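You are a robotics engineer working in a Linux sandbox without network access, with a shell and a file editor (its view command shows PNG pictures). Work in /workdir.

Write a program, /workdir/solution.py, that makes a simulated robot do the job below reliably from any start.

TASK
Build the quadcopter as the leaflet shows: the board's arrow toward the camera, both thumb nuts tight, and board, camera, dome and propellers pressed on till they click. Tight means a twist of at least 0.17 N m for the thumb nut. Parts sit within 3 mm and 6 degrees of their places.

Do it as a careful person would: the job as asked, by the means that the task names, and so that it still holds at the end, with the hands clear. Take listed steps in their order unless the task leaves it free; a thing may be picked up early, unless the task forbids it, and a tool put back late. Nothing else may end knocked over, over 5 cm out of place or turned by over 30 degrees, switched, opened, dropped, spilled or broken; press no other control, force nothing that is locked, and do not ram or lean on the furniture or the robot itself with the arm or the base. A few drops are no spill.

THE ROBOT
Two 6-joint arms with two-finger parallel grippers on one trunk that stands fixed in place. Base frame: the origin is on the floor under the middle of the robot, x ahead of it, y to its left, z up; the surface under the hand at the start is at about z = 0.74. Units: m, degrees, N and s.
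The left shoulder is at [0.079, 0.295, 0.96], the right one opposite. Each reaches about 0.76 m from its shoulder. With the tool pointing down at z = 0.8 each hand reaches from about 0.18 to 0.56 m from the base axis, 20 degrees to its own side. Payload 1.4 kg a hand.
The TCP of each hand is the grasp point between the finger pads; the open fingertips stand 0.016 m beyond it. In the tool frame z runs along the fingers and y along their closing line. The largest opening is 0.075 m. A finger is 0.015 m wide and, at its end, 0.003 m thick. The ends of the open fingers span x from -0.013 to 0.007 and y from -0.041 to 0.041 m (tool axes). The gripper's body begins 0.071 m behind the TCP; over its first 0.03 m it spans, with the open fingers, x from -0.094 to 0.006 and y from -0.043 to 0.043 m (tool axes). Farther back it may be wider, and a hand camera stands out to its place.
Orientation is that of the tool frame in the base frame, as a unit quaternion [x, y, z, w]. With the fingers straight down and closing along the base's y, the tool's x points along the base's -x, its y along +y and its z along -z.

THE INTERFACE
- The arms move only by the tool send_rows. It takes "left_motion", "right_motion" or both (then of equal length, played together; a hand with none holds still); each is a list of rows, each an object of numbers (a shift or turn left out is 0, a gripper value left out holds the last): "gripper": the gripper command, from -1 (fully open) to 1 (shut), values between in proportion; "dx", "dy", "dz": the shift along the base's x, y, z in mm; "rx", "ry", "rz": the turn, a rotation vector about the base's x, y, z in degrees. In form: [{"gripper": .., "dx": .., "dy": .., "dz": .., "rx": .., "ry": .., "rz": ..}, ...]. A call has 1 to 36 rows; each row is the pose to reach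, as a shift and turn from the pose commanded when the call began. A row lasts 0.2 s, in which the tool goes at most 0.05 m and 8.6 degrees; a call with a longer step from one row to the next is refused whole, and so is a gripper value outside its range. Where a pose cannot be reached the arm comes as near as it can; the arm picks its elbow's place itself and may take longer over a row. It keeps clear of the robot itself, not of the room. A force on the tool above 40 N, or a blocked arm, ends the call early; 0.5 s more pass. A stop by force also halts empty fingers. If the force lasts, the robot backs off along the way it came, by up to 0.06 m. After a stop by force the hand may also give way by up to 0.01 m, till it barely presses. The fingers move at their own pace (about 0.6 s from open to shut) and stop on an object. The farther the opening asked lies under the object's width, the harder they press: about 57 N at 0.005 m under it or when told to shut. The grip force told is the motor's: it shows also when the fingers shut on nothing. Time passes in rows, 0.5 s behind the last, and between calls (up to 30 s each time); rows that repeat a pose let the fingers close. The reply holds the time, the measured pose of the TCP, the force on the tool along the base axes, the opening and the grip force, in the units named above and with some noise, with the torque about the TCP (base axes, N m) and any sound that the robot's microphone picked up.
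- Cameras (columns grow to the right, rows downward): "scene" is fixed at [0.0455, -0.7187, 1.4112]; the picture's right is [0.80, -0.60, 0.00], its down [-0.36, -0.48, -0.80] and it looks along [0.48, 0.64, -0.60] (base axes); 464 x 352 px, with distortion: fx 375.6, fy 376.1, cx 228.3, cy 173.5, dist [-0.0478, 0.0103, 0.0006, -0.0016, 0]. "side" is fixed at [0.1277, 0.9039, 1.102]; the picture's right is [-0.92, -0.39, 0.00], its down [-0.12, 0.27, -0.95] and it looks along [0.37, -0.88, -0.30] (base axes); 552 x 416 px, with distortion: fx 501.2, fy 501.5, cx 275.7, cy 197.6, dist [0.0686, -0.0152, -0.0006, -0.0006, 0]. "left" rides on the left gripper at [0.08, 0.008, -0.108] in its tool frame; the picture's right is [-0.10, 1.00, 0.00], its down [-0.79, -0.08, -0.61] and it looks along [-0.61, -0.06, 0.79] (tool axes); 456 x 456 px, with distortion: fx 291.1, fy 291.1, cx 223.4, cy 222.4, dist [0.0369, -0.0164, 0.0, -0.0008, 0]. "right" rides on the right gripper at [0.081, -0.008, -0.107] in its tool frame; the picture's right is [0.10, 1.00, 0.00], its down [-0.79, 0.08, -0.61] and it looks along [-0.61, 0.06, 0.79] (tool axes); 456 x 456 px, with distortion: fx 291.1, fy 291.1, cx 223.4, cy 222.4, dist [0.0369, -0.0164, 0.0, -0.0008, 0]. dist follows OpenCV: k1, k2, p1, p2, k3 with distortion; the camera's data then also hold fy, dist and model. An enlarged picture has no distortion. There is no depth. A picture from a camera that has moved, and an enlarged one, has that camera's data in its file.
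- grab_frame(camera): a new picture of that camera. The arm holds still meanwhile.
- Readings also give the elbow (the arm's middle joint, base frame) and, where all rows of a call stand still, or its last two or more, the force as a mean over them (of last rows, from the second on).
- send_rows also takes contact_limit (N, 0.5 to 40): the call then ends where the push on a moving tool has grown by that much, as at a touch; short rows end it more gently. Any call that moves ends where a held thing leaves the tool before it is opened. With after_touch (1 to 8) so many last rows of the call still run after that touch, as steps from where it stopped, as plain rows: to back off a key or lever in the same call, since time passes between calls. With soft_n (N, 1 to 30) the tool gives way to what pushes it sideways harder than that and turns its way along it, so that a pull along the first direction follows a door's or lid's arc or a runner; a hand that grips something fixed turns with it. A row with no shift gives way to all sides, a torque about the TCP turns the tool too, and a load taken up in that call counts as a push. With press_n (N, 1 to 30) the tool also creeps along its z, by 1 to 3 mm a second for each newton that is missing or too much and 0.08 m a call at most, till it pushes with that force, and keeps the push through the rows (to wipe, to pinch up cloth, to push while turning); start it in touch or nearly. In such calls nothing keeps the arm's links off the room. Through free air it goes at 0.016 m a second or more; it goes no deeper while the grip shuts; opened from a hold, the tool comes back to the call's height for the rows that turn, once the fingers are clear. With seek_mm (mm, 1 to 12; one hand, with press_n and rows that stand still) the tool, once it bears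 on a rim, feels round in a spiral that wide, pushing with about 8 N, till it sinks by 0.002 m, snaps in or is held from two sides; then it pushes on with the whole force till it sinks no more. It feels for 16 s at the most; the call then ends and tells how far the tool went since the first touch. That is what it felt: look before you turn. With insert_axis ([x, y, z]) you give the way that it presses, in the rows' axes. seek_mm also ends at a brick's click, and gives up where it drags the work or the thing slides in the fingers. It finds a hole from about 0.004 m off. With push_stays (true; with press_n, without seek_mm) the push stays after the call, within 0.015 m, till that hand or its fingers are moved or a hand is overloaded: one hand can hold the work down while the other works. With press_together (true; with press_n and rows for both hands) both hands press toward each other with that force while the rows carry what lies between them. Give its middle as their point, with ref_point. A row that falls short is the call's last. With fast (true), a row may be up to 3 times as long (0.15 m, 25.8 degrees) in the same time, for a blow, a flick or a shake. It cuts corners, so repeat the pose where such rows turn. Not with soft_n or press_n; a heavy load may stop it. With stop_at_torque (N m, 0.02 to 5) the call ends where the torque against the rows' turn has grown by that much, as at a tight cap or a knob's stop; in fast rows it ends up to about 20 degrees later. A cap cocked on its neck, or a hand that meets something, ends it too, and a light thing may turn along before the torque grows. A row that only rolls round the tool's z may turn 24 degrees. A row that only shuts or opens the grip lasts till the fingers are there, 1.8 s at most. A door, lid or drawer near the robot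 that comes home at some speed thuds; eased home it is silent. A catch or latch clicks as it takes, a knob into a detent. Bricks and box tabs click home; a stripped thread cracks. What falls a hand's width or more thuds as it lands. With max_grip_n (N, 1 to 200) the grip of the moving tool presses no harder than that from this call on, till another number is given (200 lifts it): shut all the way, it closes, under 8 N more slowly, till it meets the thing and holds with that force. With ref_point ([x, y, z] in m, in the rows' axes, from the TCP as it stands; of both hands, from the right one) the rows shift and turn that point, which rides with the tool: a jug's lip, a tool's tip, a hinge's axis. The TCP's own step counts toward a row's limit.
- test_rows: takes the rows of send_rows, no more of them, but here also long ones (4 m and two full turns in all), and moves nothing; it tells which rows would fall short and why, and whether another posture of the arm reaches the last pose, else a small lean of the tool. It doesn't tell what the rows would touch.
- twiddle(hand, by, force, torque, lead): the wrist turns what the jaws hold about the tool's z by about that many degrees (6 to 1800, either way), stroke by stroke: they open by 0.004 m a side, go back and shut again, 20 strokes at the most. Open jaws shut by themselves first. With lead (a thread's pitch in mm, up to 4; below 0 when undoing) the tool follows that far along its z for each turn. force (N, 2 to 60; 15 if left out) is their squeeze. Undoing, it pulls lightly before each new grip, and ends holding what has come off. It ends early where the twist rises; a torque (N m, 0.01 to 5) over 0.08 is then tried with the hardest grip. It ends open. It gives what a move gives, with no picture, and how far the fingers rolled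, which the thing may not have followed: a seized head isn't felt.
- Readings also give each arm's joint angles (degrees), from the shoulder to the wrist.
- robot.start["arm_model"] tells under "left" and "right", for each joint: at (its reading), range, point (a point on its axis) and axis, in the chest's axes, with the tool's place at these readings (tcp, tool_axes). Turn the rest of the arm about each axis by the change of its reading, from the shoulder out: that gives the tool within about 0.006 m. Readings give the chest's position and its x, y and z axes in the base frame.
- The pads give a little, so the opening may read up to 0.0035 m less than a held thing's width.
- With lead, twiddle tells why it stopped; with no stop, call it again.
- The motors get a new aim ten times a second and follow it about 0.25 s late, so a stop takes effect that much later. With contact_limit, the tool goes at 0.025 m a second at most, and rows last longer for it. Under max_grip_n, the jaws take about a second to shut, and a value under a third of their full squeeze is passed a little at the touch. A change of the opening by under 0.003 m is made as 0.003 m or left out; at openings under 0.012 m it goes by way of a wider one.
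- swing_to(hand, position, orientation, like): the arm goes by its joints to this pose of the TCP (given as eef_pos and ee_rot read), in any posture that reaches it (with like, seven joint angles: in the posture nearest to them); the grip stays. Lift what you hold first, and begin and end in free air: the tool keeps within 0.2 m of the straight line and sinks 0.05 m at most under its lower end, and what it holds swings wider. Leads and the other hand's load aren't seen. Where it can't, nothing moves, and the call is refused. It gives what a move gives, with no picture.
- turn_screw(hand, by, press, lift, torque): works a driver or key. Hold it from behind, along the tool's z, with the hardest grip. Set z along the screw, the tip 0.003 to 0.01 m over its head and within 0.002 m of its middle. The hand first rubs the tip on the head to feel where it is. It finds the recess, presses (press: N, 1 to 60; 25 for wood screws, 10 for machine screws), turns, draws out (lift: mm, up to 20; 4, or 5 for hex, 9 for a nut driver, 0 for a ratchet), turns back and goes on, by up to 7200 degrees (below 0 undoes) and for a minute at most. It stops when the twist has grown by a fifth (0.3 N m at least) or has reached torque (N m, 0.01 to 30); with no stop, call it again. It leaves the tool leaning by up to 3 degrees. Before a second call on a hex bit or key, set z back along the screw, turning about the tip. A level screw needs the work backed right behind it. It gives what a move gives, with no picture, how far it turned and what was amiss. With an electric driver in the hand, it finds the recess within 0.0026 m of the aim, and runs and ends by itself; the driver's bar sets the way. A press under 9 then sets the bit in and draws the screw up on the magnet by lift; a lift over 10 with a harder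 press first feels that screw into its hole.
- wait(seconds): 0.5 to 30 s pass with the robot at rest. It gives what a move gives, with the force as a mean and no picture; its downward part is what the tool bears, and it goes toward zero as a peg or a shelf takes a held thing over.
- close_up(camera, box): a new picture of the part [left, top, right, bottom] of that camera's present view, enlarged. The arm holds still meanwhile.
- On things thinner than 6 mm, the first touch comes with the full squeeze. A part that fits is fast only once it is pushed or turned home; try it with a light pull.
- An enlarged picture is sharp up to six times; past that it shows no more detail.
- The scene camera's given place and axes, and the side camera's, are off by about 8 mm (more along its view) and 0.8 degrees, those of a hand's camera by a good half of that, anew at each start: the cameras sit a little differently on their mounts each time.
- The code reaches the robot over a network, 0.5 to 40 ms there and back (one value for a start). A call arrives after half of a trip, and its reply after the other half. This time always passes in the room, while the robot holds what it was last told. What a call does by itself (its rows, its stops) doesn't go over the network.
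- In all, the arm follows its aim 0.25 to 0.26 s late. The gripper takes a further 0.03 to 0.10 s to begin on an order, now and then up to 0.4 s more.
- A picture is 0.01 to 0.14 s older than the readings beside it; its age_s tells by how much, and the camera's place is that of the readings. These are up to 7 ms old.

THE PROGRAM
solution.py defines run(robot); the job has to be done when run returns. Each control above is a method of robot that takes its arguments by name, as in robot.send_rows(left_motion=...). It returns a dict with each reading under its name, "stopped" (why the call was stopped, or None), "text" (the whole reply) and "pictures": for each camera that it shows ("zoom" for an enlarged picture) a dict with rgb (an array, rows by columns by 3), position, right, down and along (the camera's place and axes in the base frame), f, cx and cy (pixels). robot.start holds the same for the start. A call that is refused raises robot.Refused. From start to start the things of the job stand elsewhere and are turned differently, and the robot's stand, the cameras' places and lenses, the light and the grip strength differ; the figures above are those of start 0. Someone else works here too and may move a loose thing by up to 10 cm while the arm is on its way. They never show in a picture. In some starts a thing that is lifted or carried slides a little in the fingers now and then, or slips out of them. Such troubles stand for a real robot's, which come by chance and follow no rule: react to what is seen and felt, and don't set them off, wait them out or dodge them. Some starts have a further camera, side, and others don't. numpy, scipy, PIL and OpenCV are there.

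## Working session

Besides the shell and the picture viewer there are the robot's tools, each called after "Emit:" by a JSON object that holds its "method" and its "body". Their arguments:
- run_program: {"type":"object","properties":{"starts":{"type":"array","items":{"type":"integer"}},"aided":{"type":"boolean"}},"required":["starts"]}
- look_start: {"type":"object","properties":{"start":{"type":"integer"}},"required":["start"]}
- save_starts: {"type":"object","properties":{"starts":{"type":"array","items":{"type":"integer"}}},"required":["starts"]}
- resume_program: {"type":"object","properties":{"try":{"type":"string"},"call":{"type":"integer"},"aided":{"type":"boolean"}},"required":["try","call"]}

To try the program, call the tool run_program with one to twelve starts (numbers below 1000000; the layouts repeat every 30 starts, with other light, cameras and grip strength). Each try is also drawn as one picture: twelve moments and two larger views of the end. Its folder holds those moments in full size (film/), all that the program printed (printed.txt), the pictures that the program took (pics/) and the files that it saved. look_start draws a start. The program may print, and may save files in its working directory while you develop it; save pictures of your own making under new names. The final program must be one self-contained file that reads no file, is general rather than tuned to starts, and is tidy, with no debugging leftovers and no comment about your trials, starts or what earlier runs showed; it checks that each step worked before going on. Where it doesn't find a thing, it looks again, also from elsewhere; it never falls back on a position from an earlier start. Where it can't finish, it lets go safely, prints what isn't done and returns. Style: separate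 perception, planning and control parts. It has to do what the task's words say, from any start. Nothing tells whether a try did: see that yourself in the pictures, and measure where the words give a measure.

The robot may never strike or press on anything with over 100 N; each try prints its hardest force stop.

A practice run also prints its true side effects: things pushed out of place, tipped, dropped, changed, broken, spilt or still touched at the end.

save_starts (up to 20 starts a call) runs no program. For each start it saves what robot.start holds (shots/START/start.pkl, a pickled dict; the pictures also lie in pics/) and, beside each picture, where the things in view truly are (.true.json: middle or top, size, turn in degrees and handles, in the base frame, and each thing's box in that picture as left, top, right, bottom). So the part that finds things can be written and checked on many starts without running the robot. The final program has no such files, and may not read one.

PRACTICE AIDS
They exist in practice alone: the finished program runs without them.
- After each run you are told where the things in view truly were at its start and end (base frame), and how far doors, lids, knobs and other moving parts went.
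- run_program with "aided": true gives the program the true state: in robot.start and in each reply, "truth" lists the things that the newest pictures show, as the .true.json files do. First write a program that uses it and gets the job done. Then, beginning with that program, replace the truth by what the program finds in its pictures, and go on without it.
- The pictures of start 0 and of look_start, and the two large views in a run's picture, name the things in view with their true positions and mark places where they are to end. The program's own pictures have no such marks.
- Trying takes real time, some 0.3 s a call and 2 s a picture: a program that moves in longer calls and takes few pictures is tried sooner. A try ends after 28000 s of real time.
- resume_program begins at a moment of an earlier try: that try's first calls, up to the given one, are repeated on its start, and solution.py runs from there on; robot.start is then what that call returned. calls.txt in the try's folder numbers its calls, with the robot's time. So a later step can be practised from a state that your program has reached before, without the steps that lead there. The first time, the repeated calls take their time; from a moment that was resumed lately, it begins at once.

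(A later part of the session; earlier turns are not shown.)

```bash
cd /workdir; cat src/g_scene.py
```

```text
# ======================================================================================
# Perception: finding and following the parts
# ======================================================================================

HUES = ('red', 'orange', 'yellow', 'green', 'teal', 'blue', 'purple')
# What gives a part away: the pixels' class, their middle on the part and their radius (mm), and their least area (cm²).
TELLTALES = {'grey hub': ('dark', (0, 0, 10), 65, 25), 'black plate': ('dark', (0, 0, 8), 45, 25),
             'teal battery': ('teal', (0, 0, 25), 40, 7), 'red arm': ('red', (-20, 0, 18), 55, 6),
             'white arm': ('dark', (0, 0, 33), 16, 0.4), 'yellow guard': ('yellow', (16, 0, 10), 55, 3),
             'blue prop': ('blue', (0, 0, 7), 50, 2.5), 'orange prop': ('orange', (0, 0, 7), 50, 2.5),
             'green board': ('green', (0, 0, 10), 22, 2.5), 'red camera': ('red', (0, 0, 18), 15, 1.3),
             'purple nut': ('purple', (0, 0, 18), 14, 1), 'white dome': ('faint', (0, 0, 8), 26, 0.8)}
WHITE_BODY = ('faint', (-25, 0, 15), 50, 1.5)
# The colours that show as dark or as faint.
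SHOWING_AS = {'dark': ('black', 'grey', 'gripper', 'hole', 'steel'), 'faint': ('white', 'steel')}
# The map of the table: its cells' size and their middles, with rows along x and columns along y.
CELL = 4 * MM
GRID = np.stack(np.meshgrid(np.arange(0.1, 0.86, CELL), np.arange(-0.76, 0.76, CELL), [TABLE], indexing='ij'),
                axis=-1)[:, :, 0].astype(np.float32)
# The share of a model's edges that must show in a picture: to find a part, to follow one, and to do so with more signs.
FOUND, FOLLOWED, FAINT = 0.62, 0.5, 0.38
# The parts whose outline is much the same after a quarter turn.
SQUARISH = ('hub', 'board', 'camera')
# The parts that have no play on the hub once they are fastened.
FIRM = ('camera', 'board', 'nut', 'dome')


def white_of(rgb):
    """The table top's colour, from a picture that is mostly of the table."""
    pixels = rgb[:300:3, ::3].reshape(-1, 3).astype(float)
    brightness = pixels.sum(axis=1)
    return np.median(pixels[brightness > np.percentile(brightness, 75)], axis=0)


def colour_masks(view):
    """Which pixels have each of the kit's hues, are dark, or look like the table: with faint edges, or plain."""
    features = view.smooth(0.8)
    chroma = np.linalg.norm(features[..., 1:], axis=2) / (features[..., 0] + 0.08)
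    hues = unit((np.array([COLOURS[hue] for hue in HUES]) @ TO_FEATURE.T)[:, 1:])
    nearest = np.argmax(features[..., 1:] @ hues.T, axis=2)
    masks = {hue: (nearest == k) & (chroma > 0.55) for k, hue in enumerate(HUES)}
    masks['dark'] = (chroma <= 0.55) & (features[..., 0] < 0.5)
    masks['table'] = (chroma < 0.16) & (features[..., 0] > 0.55)
    steepness = np.hypot(*(cv2.Sobel(view.smooth(1.2)[..., 0], cv2.CV_32F, a, 1 - a) / 8 for a in (0, 1)))
    masks['faint'] = (steepness > 0.014) & (cv2.erode(masks['table'].astype(np.uint8), np.ones((3, 3))) > 0)
    masks['plain'] = masks['table'] & (cv2.dilate((steepness > 0.018).astype(np.uint8), disc(4)) == 0)
    return masks


def disc(radius):
    return cv2.getStructuringElement(cv2.MORPH_ELLIPSE, (2 * radius + 1,) * 2)


def silhouette(view, bodies, grow=0, colours=COLOURS):
    """The pixels that some bodies cover with their solids of some colours."""
    mask = np.zeros(view.size[::-1], np.uint8)
    for model, T in bodies:
        pixels = np.clip(view.pixels(apply(T, model.corners)), -5000, 5000).round().astype(np.int32)
        for hull, colour in zip(model.hulls(pixels), model.colours):
            if colour in colours:
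                cv2.fillConvexPoly(mask, cv2.convexHull(hull), 1)
    return cv2.dilate(mask, disc(grow)) > 0


def frame_of(view, model, T):
    """The corners of the pixel box round a model."""
    pixels = view.pixels(apply(T, model.corners))
    return pixels.min(axis=0), pixels.max(axis=0)


def colour_match(view, model, T, others):
    """The share of a model's visible surface that has about the colour it should have, and the share in view."""
    low, high = frame_of(view, model, T)
    xs, ys = (np.linspace(a, b, 28) for a, b in zip(low, high))
    pixels = np.stack(np.meshgrid(xs, ys), axis=-1).reshape(-1, 2)
    own = np.isfinite(model.cast(T, view.rays(pixels))[0])
    pixels = pixels[own & view.holds(pixels)]
    _, body, expected, _ = cast_all([(model, T), *others], view.rays(pixels))
    if np.sum(body == 0) < 5:
        return 0.0, 0.0
    column, row = pixels[body == 0].round().astype(int).T
    found, expected = view.smooth(0.8)[row, column], expected[body == 0]
    tints = [f[:, 1:] / (f[:, :1] + 0.15) for f in (found, expected)]
    alike = np.linalg.norm(tints[0] - tints[1], axis=1) < 0.25 + 0.5 * np.linalg.norm(tints[1], axis=1)
    ratio = (found[:, 0] + 0.1) / (expected[:, 0] + 0.1)
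    return float(np.mean(alike & (ratio > 0.5) & (ratio < 1.9))), float(len(found) / own.sum())


def convincing(view, model, others, fit, second):
    """Whether a fit shows its model: by its edges alone, or else by its colours and a second fit that agrees."""
    return fit.score > FOLLOWED or (fit.score > FAINT and length((second.T - fit.T)[:3, 3]) < 1.5 * MM
                                    and colour_match(view, model, fit.T, others)[0] > 0.5)


def evidence(fit):
    """By how much the edges that a fit has found outweigh those that it has missed."""
    return (fit.score - FOLLOWED) * fit.count


def from_above(view, camera, masks, height):
    """Masks of a view laid on the map, as if all that they show were at one height over the table."""
    seen = apply(inv(camera), GRID + (0, 0, height))
    pixels = np.where((np.linalg.norm(seen, axis=2) < 0.62)[..., None], view.pixels(seen), -9).astype(np.float32)
    return cv2.remap(np.dstack(masks).astype(np.float32), pixels, None, cv2.INTER_LINEAR)


class Scene:
    """Keeps track of the kit's parts through the pictures of the hand cameras."""

    def __init__(self, hands):
        self.hands = hands
        self.parts = [Part(kind, colour) for kind, colour, count in KIT for _ in range(count)]
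        self.hub, self.belief = self.parts[0], Belief(hands, self.parts)
        self.glimpses, self.hints = [], {str(part): [] for part in self.parts}
        self.bare = np.zeros(GRID.shape[:2], bool)

    def those(self, state=None, kind=None, colour=None):
        return [part for part in self.parts if state in (None, part.state) and kind in (None, part.kind)
                and colour in (None, part.colour)]

    def whole(self, part):
        """The model of a part with all that is mounted on it."""
        return part.model.joined([(p.model, inv(part.T) @ p.T) for p in self.parts if p.rides_on(part)])

    def calibrate(self, hand):
        """Finds the table's colour in a hand's camera, and where that camera truly sits, from the fingers in it."""
        picture = hand.picture()
        hand.white = white_of(picture['rgb'])
        views = [View(picture, hand.white), View(hand.picture([88, 130, 368, 410]), hand.white)]
        fingers, told, carry = gripper_model(hand.opening), inv(hand.told_mount), adjoint(hand.told_mount)
        T = shift_into_place(views[0], fingers, told, [], 36).T
        fit = refine(views, fingers, T, carry @ spread(4, 0.3) @ carry.T, (), (12, 12, 6, 3), told)
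        log('calibrate', hand.name, fit.score, twist_of(told @ inv(fit.T)) / U, hand.white)
        if fit.score > FOUND:
            hand.mount = inv(fit.T)
        return fit.score > FOUND

    def _around(self, hand, view, without=(), riders=False):
        """The gripper and the parts that may show in a view, as models with their poses in the camera."""
        bodies, to_camera = [(gripper_model(hand.opening), inv(hand.mount))], inv(hand.T @ hand.mount)
        bodies += [(gripper_model(other.opening), to_camera @ other.T) for other in self.hands
                   if other is not hand and length(other.T[:3, 3] - hand.T[:3, 3]) < 0.3]
        for part in self.parts:
            left_out = any(part is other or (riders and part.rides_on(other)) for other in without)
            if part.state != 'unseen' and not left_out and not (part.rides_on(self.hub) and self.hub.state == 'unseen'):
                T = to_camera @ part.T
                low, high = frame_of(view, part.model, T)
                if T[2, 3] > 0.02 and np.all(high > 0) and np.all(low < view.size):
                    bodies.append((part.model, T))
        return bodies

    def _view(self, hand):
        hand.view = View(hand.picture(), hand.white)
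        self.belief.note_move(hand)
        return hand.view

    def _zoom(self, hand, model, T, least=0.1):
        """An enlarged view, at least that many metres wide, of a model that is at T in a hand's camera."""
        low, high = (np.clip(corner, 0, hand.view.size) for corner in frame_of(hand.view, model, T))
        side = int(np.clip(max(*(high - low) + 24, least * hand.view.f / T[2, 3]), 76, hand.view.size.min()))
        left, top = np.clip((low + high - side) / 2, 0, hand.view.size - side).astype(int).tolist()
        view = View(hand.picture([left, top, left + side, top + side]), hand.white)
        self.belief.note_move(hand)
        return view

    def look(self, hand):
        """Takes a picture, follows the loose parts in it, and searches it for those that are missing."""
        view = self._view(hand)
        eye = (hand.T @ hand.mount)[:3, 3]
        loose = sorted(self.those('loose'), key=lambda part: length(part.T[:3, 3] - eye))
        if not any([self._follow(hand, view, part) for part in loose]) and len(loose) > len(self.those('loose')) + 1:
            # When nothing is where it should be, the picture was taken while the arm still swayed.
            for part in loose:
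                part.state = 'loose'
            return
        masks = colour_masks(view)
        for kind, colour, _ in KIT:
            for part in self.those('unseen', kind, colour):
                spots = list(self._seeds(hand, TELLTALES[str(part)], masks, self._around(hand, view)))
                if part is self.hub and part.local is not None and self._shows(hand, part.T[:3, 3]):
                    spots.append(apply(part.T, np.array(TELLTALES[str(part)][1]) * MM))
                if not any(self._try(hand, view, part, spot) for spot in spots):
                    break
            if not self.those('unseen', kind, colour):
                self.hints[f'{colour} {kind}'].clear()
        if not self.bare.any():
            self.glimpses.append((hand, hand.angles, masks['plain']))
        show(self, hand, view, 'look')

    def inspect(self, hand, part):
        """Looks closely at a loose or mounted part; true if it is about where it was thought to be."""
        view = self._zoom(hand, self.whole(part), self.belief.expect(hand, part)[0])
        found = self._follow(hand, view, part)
        if found:
            self._check_lie(hand, view, part)
        show(self, hand, view, 'inspect')
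        return found

    def _check_lie(self, hand, view, part):
        """Tests a loose part in an enlarged view against the turns in which it looks much alike, and keeps the best.

        Only a part that has been dropped may lie any other way than upright.
        """
        turns = [T for T in part.lookalikes if part.dropped or (part.kind in SQUARISH and tilt_of(T) < 1)]
        if turns and part.state == 'loose':
            T, others = self.belief.expect(hand, part)[0], self._around(hand, view, [part], riders=True)
            fits = [refine([view], self.whole(part), T @ other, spread(2, 2), others, (12, 8, 5, 3)) for other in turns]
            scores = [evidence(fit) / max(fits[0].count, 1) for fit in fits]
            log('lie', part, tilt_of(part.T), fits[0].score, scores[0], [(round(s, 2), round(f.score, 2), round(tilt_of(part.T @ o))) for s, f, o in sorted(zip(scores, fits, turns), key=lambda x: -x[0])[:6]])
            if max(scores) > scores[0] + 0.04:
                part.lie_at(part.T @ turns[np.argmax(scores)])

    def _follow(self, hand, view, part):
        """Fits a part near its expected place, and tells whether it is there; None if too little of that is in view.

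        A part that is clearly not there counts as unseen again.
        """
        model, (T, covariance) = self.whole(part), self.belief.expect(hand, part)
        low, high = frame_of(view, model, T)
        if T[2, 3] < 0.02 or length(T[:3, 3]) > 0.6 or np.any(high < 0) or np.any(low > view.size):
            return None
        others, scale = self._around(hand, view, [part], riders=True), view.f / T[2, 3]
        share = colour_match(view, model, T, others)[1]
        if share < 0.2 and len(Outline(view, model, T, others)) < 100:
            return None
        reach = 3 * math.sqrt(np.linalg.eigvalsh(covariance[:3, :3])[-1]) * scale
        start = shift_into_place(view, model, T, others, reach).T if reach > 7 else T
        fit = moved = refine([view], model, start, 2 * covariance, others, (8, 5, 3), T)
        log('follow', hand.name, part, share, reach, fit.score, fit.count, self.belief.surprise(hand, part, fit), twist_of(inv(T) @ fit.T) / U)
        if fit.count < 10:
            return None
        if fit.score < FOUND or self.belief.surprise(hand, part, fit) > 25:
            yaws = (-14, -7, 0, 7, 14) if part.period else (0,)
            start = max((shift_into_place(view, model, T @ place(yaw=yaw), others, reach + 12 * MM * scale)
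                         for yaw in yaws), key=lambda trial: trial.score).T
            wider = covariance + spread((10, 10, 0.3), (0.3, 0.3, 10))
            moved = refine([view], model, start, wider, others, (10, 6, 3), T)
            log('moved?', moved.score, twist_of(inv(T) @ moved.T) / U)
            least = max(FOUND, fit.score + (0.05 if fit.score < FOUND else -0.03))
            if (share > 0.4 or moved.count > 150) and moved.score > least:
                self.belief.doubt(part.root, 10, 10)
                fit = moved
        if convincing(view, model, others, fit, moved) and self.belief.surprise(hand, part, fit) < 40:
            self.belief.update(hand, part, fit)
            return True
        plain = share > 0.6 or fit.count > 200 and fit.score < 0.2
        if part.state == 'loose' and plain and length(T[:3, 3]) < 0.45:
            log('LOST', part)
            part.state = 'unseen'
        return False

    @staticmethod
    def _shows(hand, spot):
        """Whether a spot lies within a hand's last view."""
        seen = apply(inv(hand.T @ hand.mount), spot)
        return seen[2] > 0.05 and hand.view.holds(hand.view.pixels(seen))

    def _seeds(self, hand, telltale, masks, known):
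        """Places on the table where pixels that no known body explains suggest a part, the likeliest first."""
        view, (name, point, radius, least) = hand.view, telltale
        unexplained = ~silhouette(view, known, 5 if name == 'faint' else 3)
        layers = from_above(view, hand.T @ hand.mount, [masks[name] & unexplained, masks['table'] & unexplained,
                                                        unexplained], point[2] * MM)
        sigma = 0.6 * radius * MM / CELL
        area = cv2.GaussianBlur(layers[..., 0], (0, 0), sigma) * 2 * math.pi * (100 * sigma * CELL) ** 2
        round_about = cv2.blur(layers, (int(2 * (radius + 25) * MM / CELL),) * 2)
        peaks = ((area == cv2.dilate(area, np.ones((int(sigma) * 2 + 1,) * 2))) & (area > least)
                 & (self.bare | (round_about[..., 1] > 0.25 * round_about[..., 2])))
        return GRID[peaks][np.argsort(-area[peaks])] + (0, 0, point[2] * MM)

    def _try(self, hand, view, part, spot):
        """Tests whether a missing part stands at a spot, at any yaw, and confirms that in an enlarged picture."""
        others, camera, model = self._around(hand, view), hand.T @ hand.mount, self.whole(part)
        _, point, radius, _ = TELLTALES[str(part)]
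        reach = (0.35 * radius + 9) * MM * view.f / apply(inv(camera), spot)[2]
        starts = (inv(camera) @ place(*spot, yaw) @ pose(None, -np.array(point) * MM)
                  for yaw in np.arange(0, part.period or 1, 15 if np.ptp(model.corners[:, :2]) < 0.15 else 6))
        trials = [shift_into_place(view, model, T, others[:1], reach) for T in starts]
        log('trial', part, spot * 100, max(trial.score for trial in trials))
        if max(trial.score for trial in trials) < 0.28:
            return False
        last, fits = part.local, []
        for T in (trial.T for trial in sorted(trials, key=lambda trial: -trial.score * trial.count)[:3]):
            part.local = place(*(camera @ T)[:2, 3], TABLE, yaw_of(camera @ T))
            self.belief.forget(part, 15, 10)
            prior, covariance = self.belief.expect(hand, part)
            fit = refine([view], model, T, covariance, others, (10, 6, 3), prior)
            fits.append((fit, part.local, prior, covariance))
        fit, part.local, prior, covariance = max(fits, key=lambda entry: entry[0].score)
        colour, share = colour_match(view, model, fit.T, others)
        log('try', hand.name, part, (camera @ fit.T)[:3, 3] * 100, yaw_of(camera @ fit.T), max(t.score for t in trials), fit.score, fit.count, colour, share)
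        if fit.score > 0.66 and fit.count > 15 and colour > 0.4:
            self.hints[str(part)].append((fit.score * min(fit.count, 100), part.middle))
        if fit.score > 0.56 and colour > 0.4 and (share > (0.8 if part.colour == 'white' else 0.55) or fit.count > 500):
            zoom = self._zoom(hand, model, fit.T)
            fit = refine([zoom], model, fit.T, covariance, others, (12, 8, 5, 3), prior)
            log('confirm', part, fit.score, fit.count, colour_match(zoom, model, fit.T, others), self.belief.surprise(hand, part, fit))
            show(self, hand, zoom, 'confirm', [(model, fit.T)])
            if fit.score > (0.55 if part.kind == 'dome' else FOUND) and self.belief.surprise(hand, part, fit) < 25:
                part.state, part.sought = 'loose', False
                self.belief.update(hand, part, fit)
                self._check_lie(hand, zoom, part)
                return True
        part.local = last
        return False

    def _suspects(self, hand, part):
        """Spots over the bare table at which a lost part may show, the nearest first, each with its point there."""
        view, known, found = hand.view, self._around(hand, hand.view), []
        masks, covered = colour_masks(view), cv2.erode(silhouette(view, known).astype(np.uint8), disc(2)) > 0
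        masks['faint'] = masks['faint'] & ~silhouette(view, known, 5) | masks['table'] & covered
        for name, point, radius, least in [TELLTALES[str(part)]] + [WHITE_BODY] * (str(part) == 'white arm'):
            signs = masks[name] & ~silhouette(view, known, 2, SHOWING_AS.get(name, [name]))
            spots = self._seeds(hand, (name, point, radius, least / 2), {name: signs, 'table': False}, known[:1])
            found += [(spot, np.array(point) * MM) for spot in spots]
        return sorted(found, key=lambda suspect: length(suspect[0] - part.middle))

    def _guesses(self, hand, part, spot, point):
        """Poses in a hand's camera with a part's point seen at a spot: in each lie, on the table or on other things."""
        camera = hand.T @ hand.mount
        for lie, height in itertools.product(part.lies, (0, 0.022, 0.044)):
            turned, ray = apply(lie, point), spot - camera[:3, 3]
            at = spot + ray * (TABLE + height + turned[2] - spot[2]) / ray[2]
            for yaw in range(0, 360 if abs(lie[2, 2]) < 0.5 else part.period or 1, 15):
                yield inv(camera) @ place(*at, yaw) @ pose(None, -turned) @ lie

    def find_askew(self, hand, part):
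        """Searches a hand's last view for a lost part that may have fallen over, or onto other things."""
        view, model, others = hand.view, part.model, self._around(hand, hand.view)
        for spot, point in self._suspects(hand, part)[:4]:
            trials = [shift_into_place(view, model, T, others[:1], 0.03 * view.f / T[2, 3])
                      for T in self._guesses(hand, part, spot, point) if T[2, 3] > 0.05]
            fits = [refine([view], model, trial.T, spread(8, 15), others, (10, 6, 4, 3))
                    for trial in sorted(trials, key=lambda trial: -trial.score * trial.count ** 0.5)[:14]]
            log('askew?', part, spot * 100, len(trials), [(round(fit.score, 2), round(fit.count), np.round(colour_match(view, model, fit.T, others), 1).tolist()) for fit in sorted(fits, key=lambda f: -f.score)[:4]])
            fits = [fit for fit in fits if fit.score > FOLLOWED and fit.count > 8
                    and min(colour_match(view, model, fit.T, others)) > 0.55]
            if fits and self._confirm_askew(hand, part, sorted(fits, key=evidence)[::-1][:6], others):
                return

    def _confirm_askew(self, hand, part, fits, others):
        """Tests some fits of a lost part in an enlarged picture, and keeps the best if it rests on something."""
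        model, zoom = part.model, self._zoom(hand, part.model, fits[0].T)

        def best(starts):
            return max((refine([zoom], model, T, spread(8, 10), others, (16, 12, 8, 5, 3)) for T in starts),
                       key=evidence)

        fit = best(fit.T for fit in fits)
        fit = best(fit.T @ other for other in part.lookalikes)
        T = hand.T @ hand.mount @ fit.T
        gap = min([apply(T, model.corners)[:, 2].min() - TABLE]
                  + [model.gap(body, inv(fit.T) @ at) for body, at in others])
        log('askew', part, fit.score, fit.count, T[:3, 3] * 100, tilt_of(T), gap / MM)
        show(self, hand, zoom, 'askew', [(model, fit.T)])
        if fit.score > (FOLLOWED if part.colour in HUES else FOUND) and fit.count > 30 and abs(gap) < 7 * MM:
            part.lie_at(T)
            part.sought = False
            self.belief.forget(part, 4, 4)
        return part.state == 'loose'

    def hint(self, part, visited):
        """The likeliest spot, away from those visited, at which a part like this seemed to show; or None."""
        taken = visited + [other.middle for other in self.those(None, part.kind) if other.state != 'unseen']
        hints = [hint for hint in self.hints[str(part)] if all(length((hint[1] - at)[:2]) > 0.035 for at in taken)]
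        return max(hints, key=lambda hint: hint[0], default=(0, None))[1]

    def inspect_held(self, hand):
        """Fits the held part in the fingers; false if it should show there and does not."""
        part = hand.held
        model, T, taken = self.whole(part), inv(hand.mount) @ part.local, inv(hand.mount) @ hand.taken
        view = hand.zoom = self._zoom(hand, model, T, 0.12)
        others = self._around(hand, view, [part], riders=True)
        fit = max((refine([view], model, T, spread((1, 1, 0.3), (1, 1, 3)), others, reaches, taken)
                   for reaches in ((4, 3), (12, 8, 5, 3))), key=lambda f: f.score)
        free = refine([view], model, fit.T, spread(4, 6), others, (12, 8, 5, 3))
        if free.score < FOUND:
            start = shift_into_place(view, model, T, others, 10 * MM * view.f / T[2, 3]).T
            free = max(free, refine([view], model, start, spread(6, 10), others, (24, 16, 10, 5, 3), T),
                       key=lambda f: f.score)
        log('held', part, fit.score, fit.count, twist_of(inv(taken) @ fit.T) / U, 'free', free.score, twist_of(inv(taken) @ free.T) / U)
        if free.score > max(FOLLOWED, fit.score + 0.06):
            fit, hand.taken = free, hand.mount @ free.T
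        there = convincing(view, model, others, fit, free)
        if there:
            part.local = hand.mount @ fit.T
        show(self, hand, view, 'held')
        return there or fit.count < 10

    def inspect_target(self, hand, part):
        """Follows what the held part is to go on, in the same picture or else in its own; false if it is missed."""
        found = self._follow(hand, hand.zoom, part)
        show(self, hand, hand.zoom, 'held')
        if not found:
            self.look(hand)
            found = part.root.state != 'unseen' and self.inspect(hand, part.root) is not False
        return found

    def inspect_arms(self, hand):
        """Measures how the arms stand against the hub and what is firm on it; false if one of them does not show."""
        hub, firm = self.hub, [part for part in self.those('mounted') if part.kind in FIRM]
        core = hub.model.joined([(part.model, part.local) for part in firm])
        self.belief.doubt(hub, 1, 2)
        view = self._zoom(hand, core, self.belief.expect(hand, hub)[0])
        others = self._around(hand, view, [hub, *firm])
        fit = refine([view], core, *self.belief.expect(hand, hub), others, (12, 8, 5, 3))
        log('CORE', hand.name, fit.score, fit.count, twist_of(inv(self.belief.expect(hand, hub)[0]) @ fit.T) / U)
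        show(self, hand, view, 'core')
        if fit.score < FAINT or self.belief.surprise(hand, hub, fit) > 40:
            return False
        self.belief.update(hand, hub, fit)
        for arm in self.those('mounted', 'arm'):
            self.belief.forget(arm, 3, 2)
        return all([self.inspect(hand, arm) for arm in self.those('mounted', 'arm')])

    def misfit(self, hand, part, seat):
        """How a mounted part lies off its seat, as a twist; None if it can't be made out."""
        T = self.belief.expect(hand, part)[0]
        view = self._zoom(hand, part.model, T, 0.12)
        self._follow(hand, view, self.hub)
        T, others = self.belief.expect(hand, part)[0], self._around(hand, view, [part])
        fit = refine([view], part.model, T, spread((0.7, 0.7, 3), (3, 3, 5)), others, (16, 10, 5, 3))
        off = twist_of(inv(self.belief.expect(hand, part.parent)[0] @ seat) @ fit.T)
        log('misfit', part, fit.score, fit.count, off / U)
        show(self, hand, view, 'seat')
        return off if fit.score > FOLLOWED else None

    def map_table(self):
        """Finds the cells of the map with plain table top or a part in them, and with nothing else above."""
        votes, own = np.zeros((3, *GRID.shape[:2])), np.zeros(GRID.shape[:2], np.uint8)
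        for hand, angles, plain in self.glimpses:
            camera = hand.gauge.truly(angles)[0] @ hand.mount
            bodies = [(part.model, inv(camera) @ part.T) for part in self.those('loose')]
            bodies = [(gripper_model(WIDE), inv(hand.mount))] + [(model, T) for model, T in bodies if T[2, 3] > 0.1]
            vote = np.where(plain, 1, -1) * ~silhouette(hand.view, bodies, 9)
            votes += [from_above(hand.view, camera, [vote], height) for height in (0, 0.02, 0.04)]
        for part in self.those('loose'):
            cells = np.rint((apply(part.T, part.model.corners) - GRID[0, 0])[:, 1::-1] / CELL).astype(np.int32)
            cv2.fillConvexPoly(own, cv2.convexHull(cells), 1)
        bare = (votes[0] > 0.3) & np.all(votes > -0.3, axis=0) | cv2.dilate(own, disc(5)) & (votes[0] > -0.3) | own
        _, labels, stats, _ = cv2.connectedComponentsWithStats(1 - cv2.morphologyEx(bare, cv2.MORPH_CLOSE, disc(2)))
        bare = ((labels == 0) | (stats[labels, cv2.CC_STAT_AREA] < 60)).astype(np.uint8)
        _, labels, stats, _ = cv2.connectedComponentsWithStats(cv2.morphologyEx(bare, cv2.MORPH_OPEN, disc(6)))
        self.bare = labels == 1 + np.argmax(stats[1:, cv2.CC_STAT_AREA])
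```

```bash
cd /workdir; cat src/j_job.py | sed -n 1,330p
```

```text
# ======================================================================================
# Control: moving over the table, searching, and moving parts about
# ======================================================================================

# Where a hand looks from (x, y to its own side, z, heading to its own side, tilt); the first is where it rests.
STATIONS = [(0.27, 0.42, 0.97, 15, 0), (0.28, 0.12, 0.97, -15, 0), (0.46, 0.16, 0.94, -15, 8),
            (0.47, 0.4, 0.94, 10, 8), (0.33, 0.2, 0.93, -95, 0), (0.56, 0.28, 0.93, 0, 22), (0.55, 0.1, 0.93, -20, 25),
            (0.4, 0.3, 0.95, 0, 0)]
# The height over the table above which nothing of the kit stands.
CARRY = 0.085


class Setback(Exception):
    """A step went wrong; it may be tried again."""


def alike(a, b, distance):
    """Whether two poses lie within a distance of each other, and less than an eighth of a turn apart."""
    return length((a - b)[:3, 3]) < distance and length(turn_of(a[:3, :3].T @ b[:3, :3])) < 45 * DEG


def station(hand, index):
    """The pose of a station, drawn in as far as the arm's reach asks."""
    x, y, z, heading, tilt = STATIONS[index]
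    poses = [aimed((x - back, y * hand.side, z), heading * hand.side, tilt) for back in np.arange(0, 0.08, 0.01)]
    return next((T for T in poses if hand.gauge.margin(T) > 8), max(poses, key=hand.gauge.margin))


class Handler:
    """Brings the hands to places, looks for parts, picks them up and sets them down."""

    def __init__(self, robot):
        self.hands = [Hand(robot, name) for name in HANDS]
        self.scene, self.planner = Scene(self.hands), None

    def other(self, hand):
        return self.hands[1] if hand is self.hands[0] else self.hands[0]

    @staticmethod
    def lowest(hand, T):
        """The height over the table of the lowest point of the gripper or of what it holds, with the tool at T."""
        load = [] if hand.held is None else [apply(hand.held.local, hand.held.model.corners)]
        return apply(T, np.vstack([GRIPPER_POINTS + GRIPPER_SLIDES * hand.opening, *load]))[:, 2].min() - TABLE

    def above(self, hand, T, height=CARRY):
        return raised(T, max(0.0, height - self.lowest(hand, T)))

    @staticmethod
    def go(hand, goal, **options):
        if not hand.line(goal, **options):
            raise Setback(f'the {hand.name} hand was stopped')

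    def go_exactly(self, hand, goal):
        """Goes slowly to a pose, and makes up for what the hand then falls short of it or overshoots."""
        aim = goal
        for attempt in range(5):
            self.go(hand, aim, step=0.012, free=attempt == 0)
            miss = goal[:3, 3] - hand.T[:3, 3]
            log('take error', twist_of(inv(goal) @ hand.T) / U)
            if length(miss) < 2.3 * MM:
                return
            aim = pose(None, np.clip(0.6 * miss, -3 * MM, 3 * MM)) @ aim
        if length(miss) > 5 * MM:
            raise Setback(f'something is in the way of the {hand.name} hand')

    def rise(self, hand):
        if self.lowest(hand, hand.T) < CARRY - 0.01:
            self.go(hand, self.above(hand, hand.T), free=False)

    def travel(self, hand, goal, opening=None):
        """Rises, if need be, and goes over everything to a pose; empty fingers go to an opening on the way."""
        self.rise(hand)
        hand.get_in_step()
        path = [self.above(hand, T) for T in hand.sweep(self.above(hand, goal))]
        if not hand.follow(path, opening=None if hand.held else opening):
            raise Setback(f'the {hand.name} hand was stopped on its way')

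    def rest(self, hand):
        if length(hand.T[:2, 3] - station(hand, 0)[:2, 3]) > 0.03:
            self.travel(hand, station(hand, 0), WIDE)

    def look_from(self, hand, T):
        self.rest(self.other(hand))
        self.travel(hand, T, WIDE)
        self.scene.look(hand)

    def survey(self):
        """Calibrates both cameras and looks over the table."""
        for hand in self.hands:
            self.rest(self.other(hand))
            for index in (2, 7, 3):
                self.travel(hand, station(hand, index), WIDE)
                if self.scene.calibrate(hand):
                    break
            for index in (2, 6, 1, 4, 0, 3, 5):
                self.look_from(hand, station(hand, index))
        for part in self.scene.parts:
            if part.state == 'unseen':
                self.search(part)
        self.scene.map_table()
        self.planner = Planner(self.scene)

    def viewpoints(self, spot):
        """Hands and their poses that show a spot from various sides."""
        for swing, hand in itertools.product((0, 50, -50), sorted(self.hands, key=lambda h: -h.side * spot[1])):
            heading = math.degrees(math.atan2(*(spot - hand.linkage.foot)[1::-1])) + swing
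            poses = (aimed(spot, heading, tilt) @ place(0.022, 0, -0.175) for tilt in range(0, 50, 10))
            yield from itertools.islice(((hand, T) for T in poses if hand.gauge.margin(T) > 6), 1)

    def search(self, part):
        """Looks for a missing part where it seemed to show, where it was last, and then everywhere."""
        def missing():
            return len(self.scene.those('unseen', part.kind, part.colour))

        before, visited = missing(), []
        views = [] if part.local is None else list(itertools.islice(self.viewpoints(part.middle), 3))
        views += [(hand, station(hand, index)) for hand in self.hands for index in (2, 6, 5, 3, 7, 1, 4, 0)]
        while views and missing() >= before:
            spot = self.scene.hint(part, visited)
            if spot is not None and len(visited) < 6:
                visited.append(spot)
                views[:0] = itertools.islice(self.viewpoints(spot), 2)
            hand, T = views.pop(0)
            self.look_from(hand, T)
            if missing() >= before and part.state == 'unseen' and part.local is not None:
                self.scene.find_askew(hand, part)
        part.sought = missing() >= before

    def approach(self, move, opening):
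        """Comes down to a part, looking again on the way."""
        hand, part, planned = move.hand, move.part, move.part.T
        self.rest(self.other(hand))
        self.travel(hand, planned @ move.tool, opening)
        self.scene.look(hand)
        if part.root.state != 'unseen':
            self.scene.inspect(hand, part)
        if part.root.state == 'unseen':
            raise Setback(f'the {part} is not where it was')
        if not alike(part.T, planned, 0.012) or not self.planner.can_take(move):
            raise Setback(f'the {part} does not lie as planned')
        T, top = part.T @ move.tool, apply(part.T, part.model.corners)[:, 2].max() - TABLE
        self.go(hand, pose(None, (top + 0.008 - self.lowest(hand, T)) * part.up / part.up[2]) @ T)
        if not self.scene.inspect(hand, part) or not alike(part.T, planned, 0.03):
            raise Setback(f'the {part} is not where it was')
        self.go_exactly(hand, part.T @ move.tool)

    def rake(self, move):
        """Draws a part over the table with the shut fingertips, and looks whether it came along."""
        hand, part = move.hand, move.part
        self.approach(move, 0)
        before, start = part.T, raised(part.T @ move.tool, -3 * MM)
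        part.state, part.local = 'unseen', move.goal
        self.go(hand, start, free=False)
        self.go(hand, pose(None, move.stroke) @ start, step=0.005, free=False)
        self.go(hand, pose(None, -0.005 * unit(move.stroke)) @ raised(hand.T, 0.012), free=False)
        self.search(part)
        log('RAKED', part, part.state, before[:2, 3] * 100, yaw_of(before), part.T[:2, 3] * 100, yaw_of(part.T), move.goal[:2, 3] * 100, yaw_of(move.goal))
        if length(part.T[:3, 3] - before[:3, 3]) < 8 * MM:
            raise Setback(f'the {part} did not come along')

    def grip(self, move):
        """Shuts the fingers on a part, and checks by their opening that they have it."""
        hand, part = move.hand, move.part
        self.approach(move, move.width + 2 * TAKE_GAP)
        hand.set_opening(0)
        log('gripped', part, hand.opening / MM, move.width / MM)
        if not -0.005 < hand.opening - move.width < 0.003:
            hand.set_opening(move.width + 2 * TAKE_GAP)
            self.scene.belief.doubt(part.root, 5, 5)
            raise Setback(f'the fingers missed the {part}')

    def take(self, move):
        hand, part = move.hand, move.part
        self.grip(move)
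        local = inv(hand.T) @ part.T
        local[1, 3] -= (local @ move.tool)[1, 3]
        part.state, part.parent, part.local = 'held', hand, local
        hand.held, hand.taken, hand.width, hand.balks = part, local, hand.opening, 0
        self.go(hand, self.above(hand, hand.T))
        self.check_held(hand)

    def check_held(self, hand, target=None):
        """Sees how the part lies in the fingers, and where the target is."""
        if not hand.holding or not self.scene.inspect_held(hand):
            raise Setback(f'the {hand.held} is not held as it should be')
        if target is not None and not self.scene.inspect_target(hand, target):
            raise Setback(f'the {target} is not where it was')

    def let_go(self, hand, parent=None):
        part, T = hand.held, hand.held.T
        hand.set_opening(hand.opening + 2 * LEAVE_GAP + 2 * MM)
        hand.held, part.parent, part.state = None, parent, 'mounted' if parent else 'loose'
        part.local = place(*T[:2, 3], TABLE, yaw_of(T)) if parent is None else inv(parent.T) @ T
        self.scene.belief.forget(part, 2, 3)

    def bring(self, move, goal):
        """Carries the held part over a goal, and checks that there still is room."""
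        hand = move.hand
        self.rest(self.other(hand))
        self.planner.can_leave(move, goal())
        self.travel(hand, goal() @ move.tool)
        self.scene.look(hand)
        self.check_held(hand)
        if self.scene.hub.state == 'unseen' or not self.planner.can_leave(move, goal()):
            raise Setback(f'there is no room for the {move.part}')

    def set_down(self, move):
        hand = move.hand
        self.bring(move, lambda: move.goal)
        T = move.goal @ move.tool
        self.go(hand, raised(T, 0.01 - self.lowest(hand, T)))
        self.check_held(hand)
        self.go(hand, raised(T, -0.001 - self.lowest(hand, T)), step=0.005, free=False)
        log('DOWN', self.lowest(hand, hand.T) / MM)
        if self.lowest(hand, hand.T) > 6 * MM:
            raise Setback(f'something lies under the {move.part}')
        self.let_go(hand)
        if tilt_of(move.goal) > 20:
            move.part.state, move.part.local = 'unseen', move.goal
        if abs(hand.T[2, 1]) > 0.5:
            # One finger is under the part, and has to be drawn out first.
            self.go(hand, hand.T @ place(z=-0.03), free=False)
        self.rise(hand)
        self.scene.look(hand)


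# ======================================================================================
# Control: building
# ======================================================================================

# The twist beyond that of the running nut at which it counts as tight (N m); the margin is for the reading's noise.
TIGHT = 0.25
# The pushes that are tried in turn until a part clicks (N).
PUSHES, SHOVE = (15, 23, 30), 33
# The height over its seat down to which a nut is run before it is made tight.
NEARLY_DOWN = 2 * MM
# The weights with which the frame is held on the table while a nut is run down, and while it is made tight (N).
BEARINGS = (12, 22)
# How far a motor may stand aside before its arm is set straight, and before that counts as a fault.
STRAIGHT, CROOKED = 1 * MM, 2.7 * MM
MOST_STEPS, MOST_SETBACKS, MOST_CHECKS = 180, 30, 4


def on_nut(nut, heading):
    """The tool pose for turning a nut on its stud."""
    return aimed(nut.T[:3, 3] + (0, 0, 21.5 * MM), heading) @ place(2 * MM)


class Builder(Handler):
    """Fills the leaflet's seats in their order."""

    def __init__(self, robot):
        super().__init__(robot)
        self.steps = leaflet(self.scene.hub)
        self.arms = next(step for step in self.steps if step[0].kind == 'arm')
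        self.running, self.checks = {hand: [0.08] for hand in self.hands}, collections.Counter()
        # What may end a step early: one of its checks, a refused call, or a computation with too little to go on.
        self.troubles = (Setback, robot.Refused, ValueError, cv2.error)

    def mount(self, move):
        """Puts the held part into its seat, clicks it home if it is of that kind, and checks it there."""
        hand, part, seat = move.hand, move.part, move.seat
        seat.turn_like(move.goal)
        self.bring(move, lambda: seat.T)
        hand.clicked = False
        try:
            self.fit_in(hand, seat)
        except self.troubles:
            # A part that has clicked, or has slipped out over its seat, is looked for there.
            if hand.holding and not hand.clicked:
                raise
        self.let_go(hand, seat.parent)
        seat.part, seat.done = part, hand.clicked if part.kind in CLICKING else part.kind != 'nut'
        part.local = raised(seat.local, 0 if seat.done else seat.rest)
        self.scene.belief.forget(part, 0.7, 1.5)
        self.scene.belief.doubt(self.scene.hub, 1, 1)
        self.go(hand, raised(hand.T, 0.035), free=False)
        self.verify(hand, seat)

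    def fit_in(self, hand, seat):
        """Sets the held part into its fit; if it is to click there and does not, it is lifted and set in anew."""
        for again in (False, True):
            if again:
                self.travel(hand, seat.T @ inv(hand.held.local))
                self.scene.belief.doubt(self.scene.hub, 1.5, 1)
            self.check_held(hand, seat.parent)
            self.lower(hand, seat, seat.entry + 0.02)
            self.scene.look(hand)
            self.check_held(hand, seat.parent)
            self.insert(hand, seat)
            if seat.kind not in CLICKING or self.press_home(hand, seat, again):
                return
        hand.balks += 2
        raise Setback(f'the {hand.held} does not click')

    def lower(self, hand, seat, height, step=0.02, free=True, aside=(0, 0)):
        """Brings the held part to a height over its seat, and a little aside; gives the height that it reached."""
        self.go(hand, pose(None, (*aside, height)) @ seat.T @ inv(hand.held.local), step=step, free=free)
        return hand.held.T[2, 3] - seat.T[2, 3]

    def insert(self, hand, seat):
        """Lets the held part down into its fit with light touches.

        Whenever it meets a rim it tries anew, allowing for how far it has landed off so far, and in a widening spiral.
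        """
        part, height, inside, misses = hand.held, seat.entry, seat.rest + 1.6 * MM, []
        for attempt in range(24):
            radius, angle = 0.08 * attempt * MM, 2.4 * attempt
            aside = radius * np.array([math.cos(angle), math.sin(angle)]) - np.sum(misses, axis=0) / (attempt + 0.7)
            height = self.lower(hand, seat, height + 4 * MM, 0.01, attempt == 0, aside)
            self.check_held(hand, seat.parent)
            log('HOVER', part, twist_of(inv(seat.T) @ part.T) / U, aside / MM)
            while height > inside:
                aim = max(height - 10 * MM, seat.rest - 2.5 * MM)
                height = self.lower(hand, seat, aim, 0.004, False, aside * (height > seat.entry - 2 * MM))
                log('TAP', aim / MM, twist_of(inv(seat.T) @ part.T) / U)
                if height > aim + 3 * MM:
                    break
            self.scene.belief.doubt(self.scene.hub, 0.5, 0.5)
            self.check_held(hand, seat.parent)
            *miss, height = part.T[:3, 3] - seat.T[:3, 3]
            log('SEEN', part, twist_of(inv(seat.T) @ part.T) / U)
            straight = length(miss) < 2.5 * MM and tilt_of(inv(seat.T) @ part.T) < 4
            if straight and height <= inside + (seat.entry - inside) / 6:
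                return
            misses.append(np.clip(miss - aside, -4 * MM, 4 * MM))
            self.lower(hand, seat, height + 12 * MM, free=False)
        hand.balks += 2
        raise Setback(f'the {part} does not go in')
```

```bash
cd /workdir; cat src/j_job.py | sed -n 330,622p; cat src/k_run.py
```

```text
    def press_home(self, hand, seat, hardest=True):
        """Pushes ever harder; true once it has clicked. The hub is held down for the camera, which overhangs."""
        holder = self.other(hand) if seat.kind == 'camera' else None
        if holder:
            self.hold_down(holder)
            holder.press(4)
        for force in PUSHES:
            if not hand.clicked:
                hand.press(force)
                log('PRESS', force, hand.clicked, hand.reply[hand.name + '_force'], twist_of(inv(seat.T) @ hand.held.T) / U if hand.held else '')
        hand.ease()
        if hardest and not hand.clicked:
            hand.shove(SHOVE)
            log('SHOVE', hand.clicked, twist_of(inv(seat.T) @ hand.held.T) / U if hand.held else '')
        if holder:
            holder.ease()
            self.go(holder, raised(holder.T @ place(z=-0.09), 0.02), free=False)
        return hand.clicked

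    def push_home(self, seat):
        """Pushes on a part that lies in its seat without having clicked, this time with the shut fingertips."""
        part, move = seat.part, self.planner.pushing(seat.part)
        if move is None:
            raise Setback(f'the {part} cannot be pushed')
        hand = move.hand
        self.rest(self.other(hand))
        self.travel(hand, part.T @ move.tool, 0)
        for height in (0.02, 0.003):
            self.scene.look(hand)
            if part.root.state == 'unseen' or not self.scene.inspect(hand, part.root):
                raise Setback(f'the {part} is not where it was')
            self.go(hand, raised(part.T @ move.tool, height), step=0.012)
        hand.clicked = False
        seat.done = self.press_home(hand, seat)
        self.go(hand, raised(hand.T, 0.035), free=False)
        hand.set_opening(WIDE)
        if not seat.done:
            self.scene.look(hand)
            self.unseat(seat, self.scene.misfit(hand, part, seat.local))
        part.local = seat.local

    def unseat(self, seat, off):
        """Gives up a part that lies off its seat by a twist, or is not seen there, so that it is fetched anew."""
        part = seat.part
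        part.local, part.dropped = seat.T if off is None else seat.T @ twist(off), True
        part.state, part.parent, seat.part, seat.done = 'unseen' if off is None else 'loose', None, None, False
        self.scene.belief.forget(part, 3, 3)
        raise Setback(f'the {part} is not home in its seat')

    def hold_down(self, hand, spot=None):
        """Sets the shut fingertips on a spot of the hub, from which they can hold it down."""
        hub, local = self.scene.hub, holding_down(hand, spot)
        self.travel(hand, raised(hub.T @ local @ place(z=-0.09), 0.02), 0)
        self.scene.look(hand)
        self.go(hand, raised(hub.T @ local @ place(z=-0.015), 0.015))
        self.scene.look(hand)
        self.go(hand, raised(hub.T @ local, 0.003), step=0.01)
        if length((hand.T - hub.T @ local)[:3, 3]) > 0.012:
            raise Setback('the hub cannot be held down')
        log('HOLD', twist_of(inv(hub.T @ local) @ hand.T) / U)

    def verify(self, hand, seat):
        """Looks whether a part is in its seat; if it is not, it counts as loose or as missing again."""
        part, hub, views = seat.part, self.scene.hub, self.viewpoints(seat.T[:3, 3])
        self.scene.look(hand)
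        off = self.scene.misfit(hand, part, seat.local)
        for hand, T in itertools.islice(views, 2):
            if off is None or not seat.is_filled(off):
                self.scene.belief.doubt(hub, 3, 3)
                self.look_from(hand, T)
                off = self.scene.misfit(hand, part, seat.local)
        if hub.state != 'unseen' and (off is None or not (seat.is_filled(off) or seat.kind in CLICKING and seat.done)):
            self.unseat(seat, off)

    def fasten(self, seats):
        """Takes the nuts a step on: both are run nearly down, then each is made tight with its arms straight."""
        seat = max(seats, key=lambda seat: seat.off[2])
        if seat.off[2] > NEARLY_DOWN:
            self.turn_nut(seat, BEARINGS[0], NEARLY_DOWN)
        else:
            self.square_arms(seat)
            self.turn_nut(seat, BEARINGS[1])
            self.check_arms(self.hands[1])

    def turn_nut(self, seat, bearing, until=-np.inf):
        """Turns a nut, stroke by stroke, down to a height or tight, while the other hand bears on the other nut."""
        nut, hub = seat.part, self.scene.hub
        hand = self.hands[0] if seat.T[1, 3] > hub.T[1, 3] else self.hands[1]
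        holder, twin = self.other(hand), next(part for part in self.scene.those('mounted', 'nut') if part is not nut)
        headings = [heading for heading in range(180, -181, -5) if hand.gauge.margin(on_nut(nut, heading)) > 3]
        if len(headings) < 10:
            raise Setback('the nut is out of reach')
        self.rest(hand)
        self.hold_down(holder, apply(twin.local, (0, 0, 21 * MM)))
        self.go(holder, raised(holder.T, -0.004), free=False)
        holder.bear_down(bearing)
        log('BEAR', (holder.T - hub.T @ holding_down(holder, apply(twin.local, (0, 0, 21 * MM))))[:3, 3] / MM, holder.reply[holder.name + '_force'])
        self.travel(hand, on_nut(nut, headings[0]), NUT_OPENING)
        self.scene.belief.doubt(hub, 1.5, 1)
        self.scene.look(hand)
        self.go_exactly(hand, raised(on_nut(nut, headings[0]), 0.025))
        for _ in range(18):
            self.scene.belief.doubt(hub, 1, 0.7)
            self.scene.look(hand)
            off = self.scene.misfit(hand, nut, seat.local)
            if off is None or not seat.is_filled(off):
                break
            nut.local = raised(seat.local, max(off[2], 0))
            log('FRAME', off[2] / MM, hub.T[:2, 3] / MM, yaw_of(hub.T), 'holder', (holder.T - hub.T @ holding_down(holder, apply(twin.local, (0, 0, 21 * MM))))[:3, 3] / MM, hand.reply[holder.name + '_force'], truth_asides())
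            if off[2] < until:
                break
            if self.stroke(hand, nut, headings[0], headings[-1], off[2]):
                seat.done = bool(off[2] < NEARLY_DOWN)
                break
        if seat.done:
            nut.local = seat.local
        self.go(hand, raised(hand.T, 0.035), free=False)
        self.rise(holder)
        self.scene.belief.doubt(hub, 3, 2)
        self.verify(hand, seat)
        if not seat.done and seat.off[2] > until:
            raise Setback('the nut is not tight')

    def stroke(self, hand, nut, first, last, height):
        """Turns a nut that is at a height over its seat from one heading toward another; true once it is tight."""
        def swing(start, end, free):
            headings = np.linspace(start, end, math.ceil(abs(end - start) / 8) + 1)[1:]
            if not hand.follow([on_nut(nut, heading) for heading in headings], free=free):
                raise Setback('the hand was stopped on the nut')

        if length(hand.T[:3, 3] - on_nut(nut, first)[:3, 3]) > 2 * MM:
            self.go_exactly(hand, on_nut(nut, first))
        hand.set_opening(0)
        heading, running, excess = first, np.median(self.running[hand]), [0, 0, 0]
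        while heading > last and np.mean(excess[-3:]) < TIGHT:
            step = 110 if height > 2.5 * MM else 8 if max(excess[-2:]) > 0.1 or heading == first else 24
            swing(heading, max(heading - step, last), False)
            heading = max(heading - step, last)
            if hand.opening < 0.02:
                raise Setback('the nut slipped out of the fingers')
            excess.append(hand.torque - running)
            if height > 1.5 * MM:
                self.running[hand].append(hand.torque)
            log('TURN', heading, running, excess[-1], hand.opening / MM, twist_of(inv(on_nut(nut, heading)) @ hand.T) / U)
        hand.set_opening(NUT_OPENING)
        if np.mean(excess[-3:]) >= TIGHT:
            return True
        swing(heading, first, True)
        return False

    def check_arms(self, hand):
        """Looks at the whole frame past the shut fingers, to see how its arms stand."""
        hub = self.scene.hub
        self.rest(self.other(hand))
        self.travel(hand, hub.T @ aimed((0, -0.04, 0.15), 90), 0)
        self.scene.look(hand)
        if hub.state == 'unseen' or not self.scene.inspect_arms(hand):
            raise Setback('the arms cannot be made out')
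        log('ARMS', hand.name, yaw_of(hub.T), np.array([seat.off[1] for seat in self.arms]) / MM, truth_asides())

    def square_arms(self, nut_seat):
        """Sets straight the two arms beside a nut, which can swivel on their pins until that nut clamps them."""
        while self.checks[nut_seat] < MOST_CHECKS:
            self.checks[nut_seat] += 1
            self.check_arms(self.hands[self.checks[nut_seat] % 2])
            crooked = [seat for seat in self.arms
                       if seat.local[0, 3] * nut_seat.local[0, 3] > 0 and abs(seat.off[1]) > STRAIGHT]
            if not crooked:
                return
            for seat in crooked:
                self.straighten(seat)

    def straighten(self, seat):
        """Swivels an arm back: the open fingers are centred on the place for its motor, and shut for a moment."""
        arm, move = seat.part, self.planner.centring(seat.part)
        if move is None:
            raise Setback(f'the {arm} cannot be set straight')
        hand, opening, misses = move.hand, move.width + 2 * TAKE_GAP, []
        self.approach(move, opening)
        for attempt in range(6):
            allowance = sum(misses) / (attempt + 1)
            self.go(hand, seat.T @ move.tool @ place(y=-allowance), step=0.005, free=False)
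            self.scene.inspect(hand, arm)
            miss = (inv(seat.T @ move.tool) @ hand.T)[1, 3]
            log('CENTRE', hand.name, arm, seat.off[1] / MM, twist_of(inv(seat.T @ move.tool) @ hand.T) / U)
            if abs(miss) < 0.5 * MM:
                break
            misses.append(miss + allowance)
        hand.set_opening(0)
        log('SHUT', hand.opening / MM, twist_of(inv(seat.T @ move.tool) @ hand.T) / U)
        hand.set_opening(opening)
        arm.local = seat.local
        self.scene.belief.forget(arm, 1.5, 1.5)
        self.scene.belief.doubt(self.scene.hub, 1, 1)
        self.rise(hand)

    def carry_out(self, move):
        """Makes a move; it stays among the planner's failures unless it comes to its end."""
        self.planner.failures.append(move)
        if move.stroke is not None:
            self.rake(move)
        else:
            if not move.hand.held:
                self.take(move)
            self.mount(move) if move.seat else self.set_down(move)
        self.planner.failures.pop()

    def left_to_do(self):
        return [[seat for seat in step if not seat.done] for step in self.steps if not all(s.done for s in step)]

    def advance(self):
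        """Does the next thing that the job needs."""
        scene, planner, seats = self.scene, self.planner, self.left_to_do()[0]
        carrier = next((hand for hand in self.hands if hand.held), None)
        wanted = [part for part in scene.those('unseen') if not part.sought or part is scene.hub
                  or any(str(seat) == str(part) and not scene.those('loose', seat.kind, seat.colour) for seat in seats)]
        placed = [seat for seat in seats if seat.part]
        if wanted and (not carrier or wanted[0] is scene.hub):
            self.search(wanted[0])
            if wanted[0].sought:
                raise Setback(f'the {wanted[0]} is not to be found')
        elif placed and seats[0].kind in CLICKING and not carrier:
            self.push_home(placed[0])
        elif placed == seats and not carrier:
            self.fasten(seats)
        else:
            seats = [seat for seat in seats if seat not in placed] or seats
            move = planner.onward(carrier, seats) if carrier else planner.next_move(seats)
            if move is None:
                for part in scene.those('loose', seats[0].kind):
                    part.state = 'unseen'
                raise Setback(f'no way is found to go on with the {seats[0]}')
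            log('MOVE', move.part, move.hand.name, move.cost, 'tilt', 180 - tilt_of(move.tool), move.part.T[:2, 3] * 100, move.goal[:2, 3] * 100, yaw_of(move.goal), 'seat' if move.seat else 'aside')
            self.carry_out(move)

    def recover(self):
        """Frees both hands from what they press on or hold still, and notes whether a part was lost."""
        for hand in self.hands:
            hand.ease()
            if hand.held and not hand.holding:
                part, hand.held = hand.held, None
                part.local, part.parent, part.state, part.dropped = place(*part.T[:2, 3], TABLE), None, 'unseen', True
            elif hand.gripping and not hand.held:
                hand.set_opening(hand.opening + 2 * LEAVE_GAP)
        for hand in self.hands:
            if self.lowest(hand, hand.T) < CARRY - 0.01:
                hand.line(self.above(hand, hand.T), free=False)
        self.scene.belief.doubt(self.scene.hub, 3, 3)

    def put_away(self, hand):
        """Lays down what a hand still holds, on a free place or else gently on what is below it."""
        try:
            move = self.planner.aside(hand.held)
            if move:
                self.set_down(move)
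        except Setback:
            self.recover()
        if hand.held:
            hand.line(raised(hand.T, -self.lowest(hand, hand.T) - 0.003), free=False, contact_limit=8)
            self.let_go(hand)

    def build(self):
        """Goes on, and recovers from setbacks, until the job is done or there have been too many of them."""
        setbacks, shaken = 0, False
        for _ in range(MOST_STEPS):
            if not self.left_to_do() or setbacks >= MOST_SETBACKS:
                return
            try:
                if shaken:
                    shaken = False
                    self.recover()
                self.advance() if self.planner else self.survey()
            except self.troubles as trouble:
                print(f'Setback: {trouble}.')
                log('SETBACK', trouble)
                setbacks, shaken = setbacks + 1, True
            checkpoint(self, shaken)

    def finish(self):
        """Lets go of everything, takes the hands clear, and tells what is not done."""
        with contextlib.suppress(*self.troubles):
            self.recover()
        for hand in self.hands:
            with contextlib.suppress(*self.troubles):
                if hand.held:
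                    self.put_away(hand)
                self.rest(hand)
        for seat in sum(self.left_to_do(), []):
            print(f'Not done: the {seat}.')
        for seat in self.arms:
            if seat.done and abs(seat.off[1]) > CROOKED:
                print(f'Not straight: the motor of a {seat} stands {abs(seat.off[1]) / MM:.1f} mm aside.')


def run(robot):
    builder = Builder(robot)
    try:
        builder.build()
    finally:
        builder.finish()
```

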